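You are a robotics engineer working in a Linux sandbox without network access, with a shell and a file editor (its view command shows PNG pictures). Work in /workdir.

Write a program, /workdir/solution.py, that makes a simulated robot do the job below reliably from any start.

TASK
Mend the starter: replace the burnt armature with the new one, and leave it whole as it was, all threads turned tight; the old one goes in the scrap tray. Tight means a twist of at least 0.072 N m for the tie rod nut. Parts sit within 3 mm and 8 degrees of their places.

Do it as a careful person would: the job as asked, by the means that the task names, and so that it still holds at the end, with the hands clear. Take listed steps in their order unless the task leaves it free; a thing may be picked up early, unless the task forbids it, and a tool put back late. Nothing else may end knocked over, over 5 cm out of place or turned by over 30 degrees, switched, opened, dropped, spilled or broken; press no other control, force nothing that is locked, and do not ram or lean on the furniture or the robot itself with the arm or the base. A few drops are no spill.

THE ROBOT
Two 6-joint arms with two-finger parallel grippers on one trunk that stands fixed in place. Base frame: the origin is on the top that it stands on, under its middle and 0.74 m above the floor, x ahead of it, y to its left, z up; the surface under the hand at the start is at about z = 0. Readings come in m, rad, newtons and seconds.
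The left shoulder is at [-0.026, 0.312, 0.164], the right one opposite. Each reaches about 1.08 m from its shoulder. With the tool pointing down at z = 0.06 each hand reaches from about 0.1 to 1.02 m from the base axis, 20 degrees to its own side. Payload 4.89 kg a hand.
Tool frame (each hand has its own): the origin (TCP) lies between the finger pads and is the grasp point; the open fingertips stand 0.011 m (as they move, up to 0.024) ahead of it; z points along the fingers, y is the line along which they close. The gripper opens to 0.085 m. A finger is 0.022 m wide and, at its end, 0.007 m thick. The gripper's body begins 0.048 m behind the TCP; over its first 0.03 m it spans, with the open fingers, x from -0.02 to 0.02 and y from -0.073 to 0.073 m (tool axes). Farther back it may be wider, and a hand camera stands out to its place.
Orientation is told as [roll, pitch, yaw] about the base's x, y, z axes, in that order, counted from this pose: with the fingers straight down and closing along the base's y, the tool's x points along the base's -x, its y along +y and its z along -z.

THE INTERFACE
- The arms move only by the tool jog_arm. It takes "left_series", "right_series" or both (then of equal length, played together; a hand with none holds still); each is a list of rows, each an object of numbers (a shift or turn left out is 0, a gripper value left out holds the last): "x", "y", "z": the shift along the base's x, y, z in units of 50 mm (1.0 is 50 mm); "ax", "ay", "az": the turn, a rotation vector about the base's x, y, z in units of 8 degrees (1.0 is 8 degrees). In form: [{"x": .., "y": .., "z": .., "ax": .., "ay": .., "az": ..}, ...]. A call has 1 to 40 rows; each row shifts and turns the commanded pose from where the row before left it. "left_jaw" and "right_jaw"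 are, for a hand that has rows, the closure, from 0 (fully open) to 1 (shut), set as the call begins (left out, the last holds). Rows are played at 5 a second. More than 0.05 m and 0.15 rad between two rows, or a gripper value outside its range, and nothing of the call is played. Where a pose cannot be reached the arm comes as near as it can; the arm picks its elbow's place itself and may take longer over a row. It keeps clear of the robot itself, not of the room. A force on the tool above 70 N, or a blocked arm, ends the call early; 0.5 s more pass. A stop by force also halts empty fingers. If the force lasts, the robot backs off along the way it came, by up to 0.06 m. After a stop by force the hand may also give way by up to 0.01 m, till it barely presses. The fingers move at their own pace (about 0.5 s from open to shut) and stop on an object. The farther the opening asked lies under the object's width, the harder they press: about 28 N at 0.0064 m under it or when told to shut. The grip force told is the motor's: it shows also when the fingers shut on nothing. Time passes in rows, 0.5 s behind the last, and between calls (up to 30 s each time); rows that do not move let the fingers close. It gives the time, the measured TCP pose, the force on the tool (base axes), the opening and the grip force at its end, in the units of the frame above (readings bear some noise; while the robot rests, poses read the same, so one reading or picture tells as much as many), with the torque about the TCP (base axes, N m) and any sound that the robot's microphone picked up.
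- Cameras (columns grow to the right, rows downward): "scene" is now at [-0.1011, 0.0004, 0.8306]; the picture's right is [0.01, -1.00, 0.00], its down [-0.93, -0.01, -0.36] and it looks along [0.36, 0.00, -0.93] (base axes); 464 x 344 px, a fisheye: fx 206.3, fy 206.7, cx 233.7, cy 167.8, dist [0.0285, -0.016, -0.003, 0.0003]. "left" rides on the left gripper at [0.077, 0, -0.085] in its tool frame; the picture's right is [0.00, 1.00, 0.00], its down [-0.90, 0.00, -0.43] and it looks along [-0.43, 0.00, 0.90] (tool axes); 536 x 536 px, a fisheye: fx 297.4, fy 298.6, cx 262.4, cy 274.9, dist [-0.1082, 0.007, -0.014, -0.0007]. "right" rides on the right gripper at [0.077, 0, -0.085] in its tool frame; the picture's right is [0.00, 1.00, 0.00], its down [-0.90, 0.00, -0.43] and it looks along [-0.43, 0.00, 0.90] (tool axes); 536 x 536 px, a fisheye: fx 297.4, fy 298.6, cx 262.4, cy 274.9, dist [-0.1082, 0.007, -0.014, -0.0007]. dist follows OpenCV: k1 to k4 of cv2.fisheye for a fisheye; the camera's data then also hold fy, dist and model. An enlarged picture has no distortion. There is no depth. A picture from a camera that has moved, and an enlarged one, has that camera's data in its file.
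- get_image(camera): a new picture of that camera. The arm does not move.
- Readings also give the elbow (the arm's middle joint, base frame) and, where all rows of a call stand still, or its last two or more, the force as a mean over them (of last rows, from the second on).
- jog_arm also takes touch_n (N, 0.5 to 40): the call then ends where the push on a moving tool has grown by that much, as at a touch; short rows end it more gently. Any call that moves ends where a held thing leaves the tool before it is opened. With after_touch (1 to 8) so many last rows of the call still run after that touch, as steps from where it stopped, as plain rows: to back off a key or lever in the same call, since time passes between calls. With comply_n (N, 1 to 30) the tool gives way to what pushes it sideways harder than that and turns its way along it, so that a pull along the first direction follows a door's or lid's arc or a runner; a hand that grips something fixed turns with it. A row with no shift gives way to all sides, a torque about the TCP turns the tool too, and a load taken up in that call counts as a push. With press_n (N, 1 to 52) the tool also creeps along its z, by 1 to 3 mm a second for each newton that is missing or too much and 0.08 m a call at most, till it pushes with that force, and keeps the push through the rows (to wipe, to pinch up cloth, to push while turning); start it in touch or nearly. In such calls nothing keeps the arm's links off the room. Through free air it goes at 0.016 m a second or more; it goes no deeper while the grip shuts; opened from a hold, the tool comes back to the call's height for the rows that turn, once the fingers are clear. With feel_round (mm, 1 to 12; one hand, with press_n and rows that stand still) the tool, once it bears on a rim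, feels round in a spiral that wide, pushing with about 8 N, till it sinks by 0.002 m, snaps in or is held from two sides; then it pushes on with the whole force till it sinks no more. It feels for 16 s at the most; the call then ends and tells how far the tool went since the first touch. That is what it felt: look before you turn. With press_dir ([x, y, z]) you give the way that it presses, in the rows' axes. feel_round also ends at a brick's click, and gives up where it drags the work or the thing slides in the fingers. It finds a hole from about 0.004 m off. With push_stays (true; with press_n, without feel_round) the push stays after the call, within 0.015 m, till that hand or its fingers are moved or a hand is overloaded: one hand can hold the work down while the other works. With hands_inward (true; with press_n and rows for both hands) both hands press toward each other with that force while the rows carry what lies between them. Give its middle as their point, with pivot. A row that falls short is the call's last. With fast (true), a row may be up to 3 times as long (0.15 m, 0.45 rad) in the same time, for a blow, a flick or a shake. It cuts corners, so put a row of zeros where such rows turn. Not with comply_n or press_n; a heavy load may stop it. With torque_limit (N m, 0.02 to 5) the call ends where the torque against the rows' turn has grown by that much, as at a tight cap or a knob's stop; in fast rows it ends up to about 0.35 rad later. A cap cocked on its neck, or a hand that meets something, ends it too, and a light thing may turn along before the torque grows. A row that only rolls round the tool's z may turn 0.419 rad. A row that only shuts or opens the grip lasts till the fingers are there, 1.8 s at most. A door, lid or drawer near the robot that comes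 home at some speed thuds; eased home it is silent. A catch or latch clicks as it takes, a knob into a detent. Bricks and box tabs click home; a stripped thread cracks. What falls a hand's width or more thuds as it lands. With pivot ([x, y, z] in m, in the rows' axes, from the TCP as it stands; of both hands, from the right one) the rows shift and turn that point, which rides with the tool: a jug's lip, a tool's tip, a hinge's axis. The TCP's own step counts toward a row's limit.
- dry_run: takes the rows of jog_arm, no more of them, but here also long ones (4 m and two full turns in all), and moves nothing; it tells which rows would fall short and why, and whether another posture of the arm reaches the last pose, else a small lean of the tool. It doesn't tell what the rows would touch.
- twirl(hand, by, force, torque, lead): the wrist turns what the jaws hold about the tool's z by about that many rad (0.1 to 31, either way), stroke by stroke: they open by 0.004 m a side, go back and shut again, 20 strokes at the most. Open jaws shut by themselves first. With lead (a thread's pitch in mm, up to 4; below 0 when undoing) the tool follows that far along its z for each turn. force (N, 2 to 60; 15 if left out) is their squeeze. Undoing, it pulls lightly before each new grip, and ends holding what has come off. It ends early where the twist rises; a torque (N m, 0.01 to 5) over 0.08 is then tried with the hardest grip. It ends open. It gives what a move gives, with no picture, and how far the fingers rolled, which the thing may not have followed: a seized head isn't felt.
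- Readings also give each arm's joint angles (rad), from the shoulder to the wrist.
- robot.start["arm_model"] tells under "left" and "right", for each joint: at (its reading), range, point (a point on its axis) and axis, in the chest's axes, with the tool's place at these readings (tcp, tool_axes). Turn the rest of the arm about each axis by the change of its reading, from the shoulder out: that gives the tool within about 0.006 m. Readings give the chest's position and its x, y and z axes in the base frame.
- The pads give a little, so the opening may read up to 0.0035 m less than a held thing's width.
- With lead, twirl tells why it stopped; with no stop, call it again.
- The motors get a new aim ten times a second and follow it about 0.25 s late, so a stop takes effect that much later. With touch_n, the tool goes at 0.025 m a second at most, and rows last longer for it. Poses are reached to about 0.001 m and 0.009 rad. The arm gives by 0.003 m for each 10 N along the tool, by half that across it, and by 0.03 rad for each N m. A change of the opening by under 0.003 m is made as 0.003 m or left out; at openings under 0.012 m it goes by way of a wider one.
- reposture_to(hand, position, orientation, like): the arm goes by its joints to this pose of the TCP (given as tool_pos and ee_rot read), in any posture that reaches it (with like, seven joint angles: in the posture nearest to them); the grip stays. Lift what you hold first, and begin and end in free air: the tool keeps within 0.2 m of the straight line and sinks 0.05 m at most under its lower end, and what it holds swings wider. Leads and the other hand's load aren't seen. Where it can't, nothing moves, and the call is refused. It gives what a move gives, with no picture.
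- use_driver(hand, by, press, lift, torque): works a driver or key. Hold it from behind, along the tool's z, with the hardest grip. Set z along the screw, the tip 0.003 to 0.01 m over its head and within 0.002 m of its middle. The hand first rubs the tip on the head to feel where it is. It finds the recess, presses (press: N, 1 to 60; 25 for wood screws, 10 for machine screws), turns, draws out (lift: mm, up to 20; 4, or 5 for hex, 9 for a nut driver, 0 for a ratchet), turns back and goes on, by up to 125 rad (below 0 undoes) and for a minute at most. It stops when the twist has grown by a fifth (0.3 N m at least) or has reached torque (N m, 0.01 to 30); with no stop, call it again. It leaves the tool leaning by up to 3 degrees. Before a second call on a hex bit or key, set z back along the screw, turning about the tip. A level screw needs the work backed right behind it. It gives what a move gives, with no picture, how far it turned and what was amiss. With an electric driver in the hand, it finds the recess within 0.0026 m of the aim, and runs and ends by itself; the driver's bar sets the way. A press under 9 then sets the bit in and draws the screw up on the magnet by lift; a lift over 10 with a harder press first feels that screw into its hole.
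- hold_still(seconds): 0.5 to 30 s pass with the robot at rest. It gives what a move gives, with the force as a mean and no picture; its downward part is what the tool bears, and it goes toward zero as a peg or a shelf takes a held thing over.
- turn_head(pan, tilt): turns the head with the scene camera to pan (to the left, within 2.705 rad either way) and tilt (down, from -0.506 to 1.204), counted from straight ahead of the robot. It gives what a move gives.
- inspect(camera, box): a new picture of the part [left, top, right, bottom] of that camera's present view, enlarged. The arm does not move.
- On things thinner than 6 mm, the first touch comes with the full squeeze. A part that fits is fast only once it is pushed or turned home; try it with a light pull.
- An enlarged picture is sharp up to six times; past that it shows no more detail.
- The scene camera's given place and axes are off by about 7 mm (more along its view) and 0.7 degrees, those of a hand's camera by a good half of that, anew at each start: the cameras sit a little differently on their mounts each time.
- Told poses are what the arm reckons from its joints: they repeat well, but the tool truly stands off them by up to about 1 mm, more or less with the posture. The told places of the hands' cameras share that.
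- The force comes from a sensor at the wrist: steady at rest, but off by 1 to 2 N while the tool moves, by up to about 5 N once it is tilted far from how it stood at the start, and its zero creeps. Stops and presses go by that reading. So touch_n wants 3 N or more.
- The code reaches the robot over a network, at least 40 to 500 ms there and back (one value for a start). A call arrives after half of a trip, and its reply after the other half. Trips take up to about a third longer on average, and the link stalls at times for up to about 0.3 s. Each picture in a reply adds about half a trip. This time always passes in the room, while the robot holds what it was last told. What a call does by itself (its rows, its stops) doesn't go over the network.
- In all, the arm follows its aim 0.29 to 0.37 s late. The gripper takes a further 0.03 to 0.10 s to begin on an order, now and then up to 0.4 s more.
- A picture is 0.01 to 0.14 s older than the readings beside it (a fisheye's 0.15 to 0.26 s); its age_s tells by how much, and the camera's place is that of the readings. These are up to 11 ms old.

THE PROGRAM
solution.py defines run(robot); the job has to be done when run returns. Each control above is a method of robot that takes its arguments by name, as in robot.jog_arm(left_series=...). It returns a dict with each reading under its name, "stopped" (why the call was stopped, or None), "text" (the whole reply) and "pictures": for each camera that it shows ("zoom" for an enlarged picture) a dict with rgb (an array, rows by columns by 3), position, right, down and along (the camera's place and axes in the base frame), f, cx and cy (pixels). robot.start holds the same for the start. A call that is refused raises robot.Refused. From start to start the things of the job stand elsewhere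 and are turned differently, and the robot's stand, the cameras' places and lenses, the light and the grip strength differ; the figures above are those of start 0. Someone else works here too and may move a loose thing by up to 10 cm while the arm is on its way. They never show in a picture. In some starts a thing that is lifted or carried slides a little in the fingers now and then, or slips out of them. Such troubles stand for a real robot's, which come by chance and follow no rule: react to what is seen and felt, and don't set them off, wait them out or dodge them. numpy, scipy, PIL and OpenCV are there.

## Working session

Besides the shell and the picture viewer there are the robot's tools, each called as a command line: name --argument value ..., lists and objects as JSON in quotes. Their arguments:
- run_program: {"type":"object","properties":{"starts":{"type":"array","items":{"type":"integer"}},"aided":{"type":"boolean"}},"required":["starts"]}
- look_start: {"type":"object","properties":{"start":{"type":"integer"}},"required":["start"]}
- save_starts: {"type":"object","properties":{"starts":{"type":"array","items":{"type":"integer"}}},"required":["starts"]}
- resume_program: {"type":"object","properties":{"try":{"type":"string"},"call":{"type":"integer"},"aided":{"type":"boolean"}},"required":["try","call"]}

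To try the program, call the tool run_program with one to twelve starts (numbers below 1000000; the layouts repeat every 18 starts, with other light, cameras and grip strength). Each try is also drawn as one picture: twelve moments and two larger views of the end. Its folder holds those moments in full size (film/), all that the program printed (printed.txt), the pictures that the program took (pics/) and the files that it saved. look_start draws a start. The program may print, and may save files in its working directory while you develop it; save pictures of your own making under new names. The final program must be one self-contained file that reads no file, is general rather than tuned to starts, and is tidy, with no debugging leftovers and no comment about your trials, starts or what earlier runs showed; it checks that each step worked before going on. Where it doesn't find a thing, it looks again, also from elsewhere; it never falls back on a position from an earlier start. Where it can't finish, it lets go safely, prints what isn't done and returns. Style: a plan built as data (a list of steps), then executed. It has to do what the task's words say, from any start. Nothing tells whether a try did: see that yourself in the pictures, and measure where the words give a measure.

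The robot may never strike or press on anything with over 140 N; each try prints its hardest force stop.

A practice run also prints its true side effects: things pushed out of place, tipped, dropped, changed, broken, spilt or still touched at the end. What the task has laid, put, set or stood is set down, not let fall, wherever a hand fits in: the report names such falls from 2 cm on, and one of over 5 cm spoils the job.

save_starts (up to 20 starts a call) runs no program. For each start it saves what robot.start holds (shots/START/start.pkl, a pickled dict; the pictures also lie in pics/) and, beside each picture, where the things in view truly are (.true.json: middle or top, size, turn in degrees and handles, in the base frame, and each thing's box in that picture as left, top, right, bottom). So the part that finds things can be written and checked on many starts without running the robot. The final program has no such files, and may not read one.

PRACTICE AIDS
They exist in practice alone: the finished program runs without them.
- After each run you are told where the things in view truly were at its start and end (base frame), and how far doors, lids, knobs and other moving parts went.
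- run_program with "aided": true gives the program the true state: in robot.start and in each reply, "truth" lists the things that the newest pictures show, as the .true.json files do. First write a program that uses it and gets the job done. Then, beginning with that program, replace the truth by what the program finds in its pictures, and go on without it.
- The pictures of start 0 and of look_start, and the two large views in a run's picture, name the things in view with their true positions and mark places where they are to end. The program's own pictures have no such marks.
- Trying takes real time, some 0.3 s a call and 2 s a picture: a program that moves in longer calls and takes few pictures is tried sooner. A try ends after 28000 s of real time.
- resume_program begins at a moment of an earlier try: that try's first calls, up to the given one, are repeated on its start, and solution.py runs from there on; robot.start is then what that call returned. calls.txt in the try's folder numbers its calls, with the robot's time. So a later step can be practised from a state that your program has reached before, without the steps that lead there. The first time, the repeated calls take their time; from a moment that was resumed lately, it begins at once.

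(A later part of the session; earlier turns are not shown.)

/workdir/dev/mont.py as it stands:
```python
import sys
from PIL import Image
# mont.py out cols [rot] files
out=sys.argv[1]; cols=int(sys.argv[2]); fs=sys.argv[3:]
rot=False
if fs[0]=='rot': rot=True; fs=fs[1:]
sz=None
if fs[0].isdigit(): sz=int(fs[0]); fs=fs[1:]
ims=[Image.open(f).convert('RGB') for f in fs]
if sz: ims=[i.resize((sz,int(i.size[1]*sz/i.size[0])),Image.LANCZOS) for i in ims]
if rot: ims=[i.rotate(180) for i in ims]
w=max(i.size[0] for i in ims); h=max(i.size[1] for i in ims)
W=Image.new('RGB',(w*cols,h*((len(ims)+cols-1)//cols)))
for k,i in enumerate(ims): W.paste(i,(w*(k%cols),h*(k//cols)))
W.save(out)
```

View /workdir/start0/pics/000_scene.png

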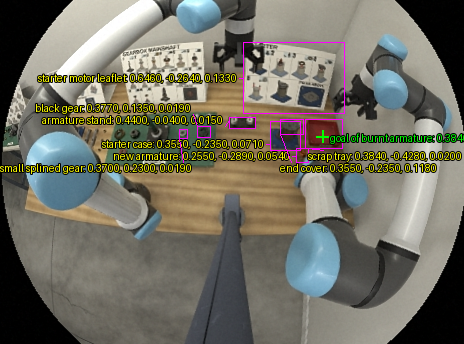

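```bash
cd /workdir; cat solution.py; ls runs; ls runs/010_start1 runs/010_start1/pics; cat shots/0/pics/000_scene.true.json | head -c 2500
```

```text
import numpy as np, cv2, json, pickle, time
T0=time.time()
from scipy.spatial.transform import Rotation as Rot
R0 = np.diag([-1.0, 1.0, -1.0])
def rot_of(rpy): return Rot.from_euler('xyz', rpy).as_matrix() @ R0
def rpy_of(R): return Rot.from_matrix(R @ R0.T).as_euler('xyz')
def Rz(a): return Rot.from_rotvec([0,0,a]).as_matrix()
def Ry(a): return Rot.from_rotvec([0,a,0]).as_matrix()
def Rx(a): return Rot.from_rotvec([a,0,0]).as_matrix()
class H:
    def __init__(s, robot, side):
        s.r=robot; s.side=side; s.last=robot.start
    def upd(s, o):
        s.last=o; return o
    @property
    def p(s): return np.array(s.last[s.side+'_tool_pos'])
    @property
    def R(s): return rot_of(s.last[s.side+'_ee_rot'])
    def show(s, tag=''):
        o=s.last; k=s.side
        print(tag,'W%.0f'%(time.time()-T0),'t',o['time'],'p',o[k+'_tool_pos'],'r',o[k+'_ee_rot'],'F',o[k+'_force'],'M',o[k+'_moment'],'w',o[k+'_grip_width'],'gf',o[k+'_gripper_force'],'STOP',str(o['stopped'])[:70])
    def go(s, p, R=None, jaw=None, step=0.04, **kw):
        p=np.array(p,float); R=s.R if R is None else R
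        d=p-s.p; w=Rot.from_matrix(R@s.R.T).as_rotvec()
        n=int(max(1,np.ceil(np.linalg.norm(d)/step),np.ceil(np.linalg.norm(w)/0.14)))
        row=dict(zip(['x','y','z','ax','ay','az'],map(float,np.r_[d/n/0.05,w/n/np.radians(8)])))
        if jaw is not None: kw[s.side+'_jaw']=jaw
        while n>0:
            m=min(n,40); n-=m
            s.upd(s.r.jog_arm(**{s.side+'_series':[row]*m},**kw))
            if s.last['stopped']: break
        return s.last
def project(cam, P):
    P=np.atleast_2d(np.asarray(P,float))-np.asarray(cam['position'])
    x,y,z=P@np.asarray(cam['right']),P@np.asarray(cam['down']),P@np.asarray(cam['along'])
    if cam.get('model')=='fisheye':
        r=np.hypot(x,y)+1e-12; t=np.arctan2(r,z); k=cam['dist']
        d=t*(1+k[0]*t**2+k[1]*t**4+k[2]*t**6+k[3]*t**8)
        return np.c_[cam['cx']+cam['f']*d*x/r, cam['cy']+cam['fy']*d*y/r]
    return np.c_[cam['cx']+cam['f']*x/z, cam['cy']+cam.get('fy',cam['f'])*y/z]
def camof(h):
    R=h.R; c=dict(h.r.start['pictures'][h.side]) if 'pictures' in h.r.start and h.side in h.r.start['pictures'] else dict(f=297.4,fy=298.6,cx=262.4,cy=274.9,dist=[-0.1082,0.007,-0.014,-0.0007],model='fisheye')
    c.update(position=h.p+R@[0.077,0,-0.085],right=R@[0,1,0],down=R@[-0.902,0,-0.431],along=R@[-0.431,0,0.902]); return c
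def zoom(h,P,rad):
    c=camof(h); uv=project(c,P)[0]; d=np.linalg.norm(np.asarray(P)-c['position']); s=max(30,c['f']*rad/d)
    b=[int(max(0,uv[0]-s)),int(max(0,uv[1]-s)),int(min(535,uv[0]+s)),int(min(535,uv[1]+s))]
    return h.r.inspect(camera=h.side,box=b)
def truth(o,name): return [t for t in o['truth'] if t['name']==name] if isinstance(o['truth'],list) else [t for t in o['truth']['things'] if t['name']==name]
def jw(w): return float(np.clip(1-w/0.085,0,1))
def extra(o):
    known=('time','left_','right_','chest','head pan')
    return [l for l in o['text'].split('\n') if not l.startswith(known)]
def grip(h,w,n=4):
    h.upd(h.r.jog_arm(**{h.side+'_series':[{}]*n,h.side+'_jaw':jw(w)})); h.show('grip')
def tr(h,*names):
    o=h.r.get_image(camera='scene')
    for n in names: print('   ',[(t['name'],t['centre'],t['yaw'],t['tilt'],t['foot_top_z']) for t in truth(o,n)])
def pt(o,*names):
    for n in names: print('   ',[(t['name'],t['centre'],t['yaw'],t['tilt'],t['foot_top_z']) for t in truth(o,n)])
def path(h,pts,**kw):
    rows=[];p=h.p
    for q in pts:
        d=(np.array(q)-p)/0.05; rows.append(dict(x=float(d[0]),y=float(d[1]),z=float(d[2]))); p=np.array(q)
    return h.upd(h.r.jog_arm(**{h.side+'_series':rows},**kw))
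def roll(h,ang,w=None,wait=0,rate=0.41,dz=0,**kw):
    n=int(np.ceil(abs(ang)/rate)); z=h.R[:,2]*ang/n/np.radians(8)
    z=np.array([0,0,-1.])*ang/n/np.radians(8)
    rows=[{}]*wait+[dict(az=float(z[2]))]*n
    if dz: rows=rows+[dict(z=dz/0.05)]
    if w is not None: kw[h.side+'_jaw']=jw(w)
    h.upd(h.r.jog_arm(**{h.side+'_series':rows},**kw)); h.show('roll %.2f'%ang); e=extra(h.last)
    print('      q6',h.last[h.side+'_joint angles'][6],e)
LOG=open('log.txt','w')
def print(*a):
    LOG.write(' '.join(map(str,a))+'\n'); LOG.flush()
def run(robot):
    r=H(robot,'right'); l=H(robot,'left')
    l.go([0.35,0.15,0.4],R0); r.last=l.last
    r.go([0.33,-0.33,0.65],R0); r.go([0.13,-0.12,0.69],Rz(0.9)@R0); l.last=r.last
    robot.turn_head(pan=-0.6,tilt=1.1)
    o=robot.get_image(camera='scene')
    C=np.array(truth(o,'end cover')[0]['centre']);C[2]=0
    h=l; R=Rz(np.pi/2)@R0
    def fine(p,R):
        for k in range(4):
            h.go(p,R)
            if np.linalg.norm(h.p-p)<0.0004: break
    def tw(**k):
        h.upd(robot.twirl(hand=h.side,**k)); h.show('twirl %s'%k); print('    ',h.last['stopped'],extra(h.last),h.last['left_joint angles'][6]); return h.last
    N=C+[0,0.039,0]
    h.go(N+[0,0.1,0.3],R,jaw=jw(0.024)); h.go(N+[0,0,0.18],R); robot.hold_still(seconds=0.5); zoom(h,N+[0,0,0.14],0.03)
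    fine(N+[0,0,0.1545],R); grip(h,0)
    for k in range(8):
        roll(h,-0.03); h.upd(robot.hold_still(seconds=1)); h.show('   still')
    grip(h,0.024); h.go(h.p,R)
    for k in range(6):
        o=tw(by=-31,force=20,torque=1.0,lead=-1.0)
        if 'come off' in str(o['stopped']): break
        h.go([N[0],N[1],h.p[2]],R)
    P=h.p.copy(); Rn=h.R; print('off at',P,rpy_of(Rn))
    h.go(P+[0,0,0.03],Rn,step=0.01); robot.hold_still(seconds=0.5); zoom(h,h.p+[0,0,-0.02],0.02)
    Rn=Rz(rpy_of(Rn)[2])@R0
    for d in [(0,0),(1,0),(-1,0),(0,1),(0,-1),(2,0),(-2,0),(0,2),(0,-2),(3,0),(0,3),(0,0)]:
        Q=np.array([P[0]+d[0]/1000,P[1]+d[1]/1000,0.172])
        h.go([h.p[0],h.p[1],0.172],Rn,step=0.01); fine(Q,Rn); h.go(Q-[0,0,0.016],Rn,step=0.001,touch_n=4); h.show('try %s'%(d,))
    robot.hold_still(seconds=0.5); zoom(h,h.p+[0,0,-0.02],0.02)
    for k in range(6):
        o=tw(by=31,force=15,torque=0.1,lead=1.0)
        if o['stopped'] : break
        h.go([P[0],P[1],h.p[2]],R)
    pt(robot.get_image(camera='left'),'tie rod nut')
    zoom(h,h.p+[0,0,-0.02],0.02)
    grip(h,0); h.upd(robot.hold_still(seconds=1)); h.show('   still')
    for k in range(14):
        roll(h,0.03); h.upd(robot.hold_still(seconds=1)); h.show('   still')
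    grip(h,0.024)
    for t in [0.15,0.2,0.3,0.6]:
        tw(by=6,force=15,torque=t,lead=1.0)
    h.go(h.p+[0,0,0.03]); robot.hold_still(seconds=0.5); zoom(h,N+[0,0,0.14],0.03)
002_start0
003_start0
004_start0
005_start0
006_start0
007_start0
008_start0
009_start0
010_start1
010_start12
010_start16
010_start20
010_start21
010_start24
010_start27
010_start28
010_start4
010_start5
010_start7
010_start8
011_start0
011_start1
runs/010_start1:
calls.txt
film
film.png
pics
printed.txt
solution.py

runs/010_start1/pics:
000_left.json
000_left.png
000_right.json
000_right.png
000_scene.json
000_scene.png
006_scene.json
006_scene.png
007_zoom.json
007_zoom.png
009_left.json
009_left.png
013_zoom.json
013_zoom.png
016_zoom.json
016_zoom.png
020_zoom.json
020_zoom.png
025_zoom.json
025_zoom.png
030_zoom.json
030_zoom.png
039_zoom.json
039_zoom.png
044_zoom.json
044_zoom.png
049_left.json
049_left.png
053_zoom.json
053_zoom.png
062_zoom.json
062_zoom.png
067_zoom.json
067_zoom.png
072_left.json
072_left.png
{"time_s": 0.0, "things": [{"name": "new armature", "centre": [0.255, -0.289, 0.054], "size": [0.04, 0.04, 0.108], "yaw": 7.0, "tilt": 0, "foot_top_z": [0.0, 0.108], "box": [296, 148, 308, 162]}, {"name": "brush plate", "centre": [0.355, -0.235, 0.099], "size": [0.057, 0.056, 0.012], "yaw": -90.0, "tilt": 0, "foot_top_z": [0.093, 0.105]}, {"name": "end cover", "centre": [0.355, -0.235, 0.118], "size": [0.097, 0.058, 0.027], "yaw": -90.0, "tilt": 0, "foot_top_z": [0.105, 0.132], "box": [280, 119, 303, 134]}, {"name": "tie rod nut", "centre": [0.355, -0.196, 0.134], "size": [0.015, 0.015, 0.012], "yaw": -90.0, "tilt": 0, "foot_top_z": [0.128, 0.14]}, {"name": "tie rod nut", "centre": [0.355, -0.274, 0.134], "size": [0.015, 0.015, 0.012], "yaw": -90.0, "tilt": 0, "foot_top_z": [0.128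, 0.14]}, {"name": "scrap", "top": [0.384, -0.428, 0.004], "size": [0.148, 0.118], "yaw": -91.0}, {"name": "scrap tray", "centre": [0.384, -0.428, 0.02], "size": [0.16, 0.13, 0.04], "yaw": -91.0, "tilt": 0, "foot_top_z": [0.0, 0.04], "box": [305, 119, 342, 148]}, {"name": "starter case", "centre": [0.355, -0.235, 0.071], "size": [0.128, 0.104, 0.141], "yaw": -90.0, "tilt": 0, "foot_top_z": [0.0, 0.141], "box": [270, 121, 300, 150]}, {"name": "armature stand", "centre": [0.44, -0.04, 0.015], "size": [0.128, 0.062, 0.03], "yaw": -90.0, "tilt": 0, "foot_top_z": [0.0, 0.03], "box": [229, 117, 255, 128]}, {"name": "thrust collar", "centre": [0.46, 0.115, 0.022], "size": [0.032, 0.032, 0.006], "yaw": -90.0, "tilt": 0, "foot_top_z": [0.019, 0.025]}, {"name": "black gear", "centre": [0.377, 0.135, 0.019], "size": [0.052, 0.05, 0.014], "yaw": -90.0, "tilt": 0, "foot_top_z": [0.012, 0.026], "box": [197, 126, 210, 137]}, {"name": "shaft nut", "centre": [0.28, 0.145, 0.018], "size": [0.025, 0.022, 0.011], "yaw": -90.0, "tilt": 0, "foot_top_z": [0.012, 0.023]}, {"name": "thrust collar", "centre": [0.46, 0.177, 0.022], "size": [0.032, 0.032, 0.006], "yaw": -90.0, "tilt": 0, "foot_top_z": [0.019, 0.025]}, {"name": "small splined gear", "centre": [0.37, 0.23, 0.019], "size": [0.038, 0.038, 0.014], "yaw": -90.0, "tilt": 0, "foot_top_z": [0.012, 0.026], "box": [179, 129, 187, 138]}, {"name": "starter motor leaflet", "centre": [0.646, -0.264, 0.133], "size": [0.42, 0.193, 0.265], "yaw": -94.0, "tilt": 0, "foot_top_z": [0.0, 0.265], "box": [243, 42, 344, 113]}, {"name": "bronze bush", "centre": [0.455, 0.238, 0.02], "size": [0.026, 0.026, 0.015], "yaw": -90.0, "tilt": 0, "foot_top_z": [0.012, 0.027]}
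```

```bash
cd /workdir; python3 dev/mont.py /tmp/m.png 4 400 runs/010_start1/pics/0{07,13,16,30,39,44,53,62}_zoom.png runs/010_start8/pics/0{07,39,44}_zoom.png runs/011_start0/pics/*zoom.png; ls runs/00[4-9]_start0/pics
```

```text
runs/004_start0/pics:
000_left.json
000_left.png
000_right.json
000_right.png
000_scene.json
000_scene.png
005_scene.json
005_scene.png
010_zoom.json
010_zoom.png
012_zoom.json
012_zoom.png
015_zoom.json
015_zoom.png
018_zoom.json
018_zoom.png
021_zoom.json
021_zoom.png

runs/005_start0/pics:
022_zoom.json
022_zoom.png
028_zoom.json
028_zoom.png
032_zoom.json
032_zoom.png
047_zoom.json
047_zoom.png
050_zoom.json
050_zoom.png
053_zoom.json
053_zoom.png
056_zoom.json
056_zoom.png
061_zoom.json
061_zoom.png

runs/006_start0/pics:
063_zoom.json
063_zoom.png
070_zoom.json
070_zoom.png
073_zoom.json
073_zoom.png
078_zoom.json
078_zoom.png
083_zoom.json
083_zoom.png
085_zoom.json
085_zoom.png
089_zoom.json
089_zoom.png
096_zoom.json
096_zoom.png
099_zoom.json
099_zoom.png
103_zoom.json
103_zoom.png
110_zoom.json
110_zoom.png
114_zoom.json
114_zoom.png
116_zoom.json
116_zoom.png
119_zoom.json
119_zoom.png

runs/007_start0/pics:
121_zoom.json
121_zoom.png
128_left.json
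128_left.png
131_left.json
131_left.png
134_left.json
134_left.png
137_left.json
137_left.png
140_left.json
140_left.png
143_left.json
143_left.png
147_left.json
147_left.png
150_left.json
150_left.png
152_left.json
152_left.png

runs/008_start0/pics:
122_zoom.json
122_zoom.png
127_left.json
127_left.png
130_left.json
130_left.png
132_left.json
132_left.png
135_left.json
135_left.png
136_zoom.json
136_zoom.png
140_zoom.json
140_zoom.png
143_zoom.json
143_zoom.png
146_zoom.json
146_zoom.png
149_zoom.json
149_zoom.png
151_left.json
151_left.png
154_zoom.json
154_zoom.png
163_left.json
163_left.png
165_left.json
165_left.png
168_zoom.json
168_zoom.png
175_zoom.json
175_zoom.png
177_left.json
177_left.png
180_zoom.json
180_zoom.png
188_zoom.json
188_zoom.png
190_zoom.json
190_zoom.png

runs/009_start0/pics:
191_zoom.json
191_zoom.png
195_left.json
195_left.png
198_left.json
198_left.png
202_left.json
202_left.png
205_left.json
205_left.png
208_left.json
208_left.png
210_left.json
210_left.png
222_left.json
222_left.pngTraceback (most recent call last):
  File "/workdir/dev/mont.py", line 9, in <module>
    ims=[Image.open(f).convert('RGB') for f in fs]
         ~~~~~~~~~~^^^
    fp = builtins.open(filename, "rb")
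FileNotFoundError: [Errno 2] No such file or directory: 'runs/010_start8/pics/039_zoom.png'
```

View /tmp/m.png

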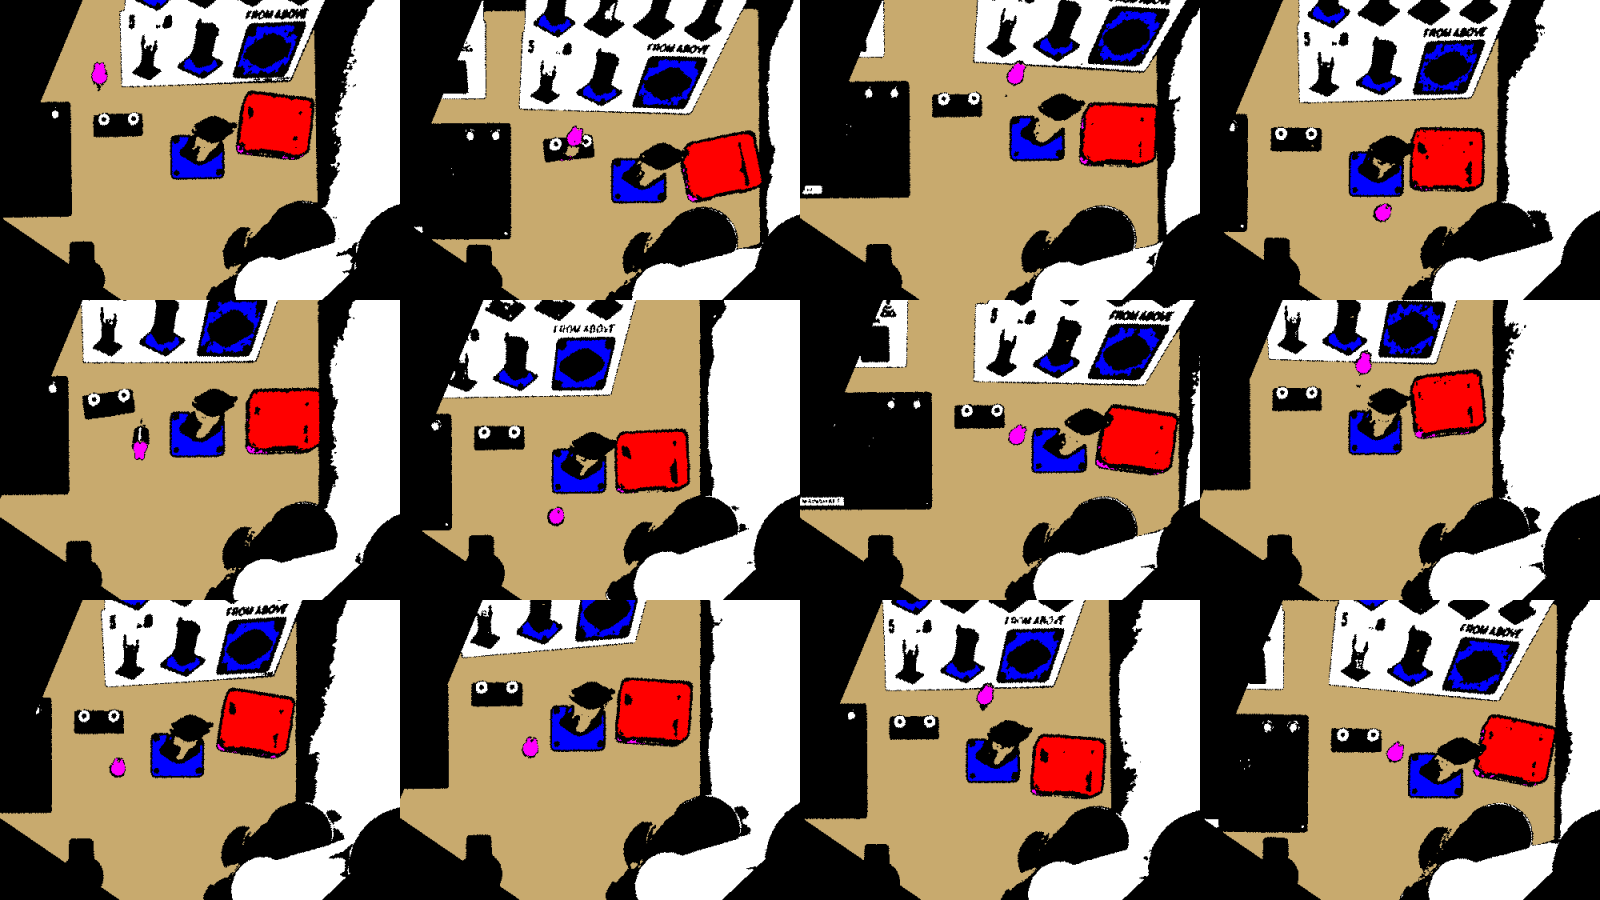

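```bash
cd /workdir; python3 dev/mont.py /tmp/m.png 5 320 runs/010_start1/pics/0{07,13,16,30,39,44,53,62}_zoom.png runs/011_start0/pics/*zoom.png runs/006_start0/pics/{070,078,085,096,103,110,119}_zoom.png; ls runs/011_start0/pics
```

```text
000_left.json
000_left.png
000_right.json
000_right.png
000_scene.json
000_scene.png
006_scene.json
006_scene.png
011_zoom.json
011_zoom.png
050_zoom.json
050_zoom.png
117_zoom.json
117_zoom.png
126_left.json
126_left.png
127_zoom.json
127_zoom.png
169_zoom.json
169_zoom.png
```

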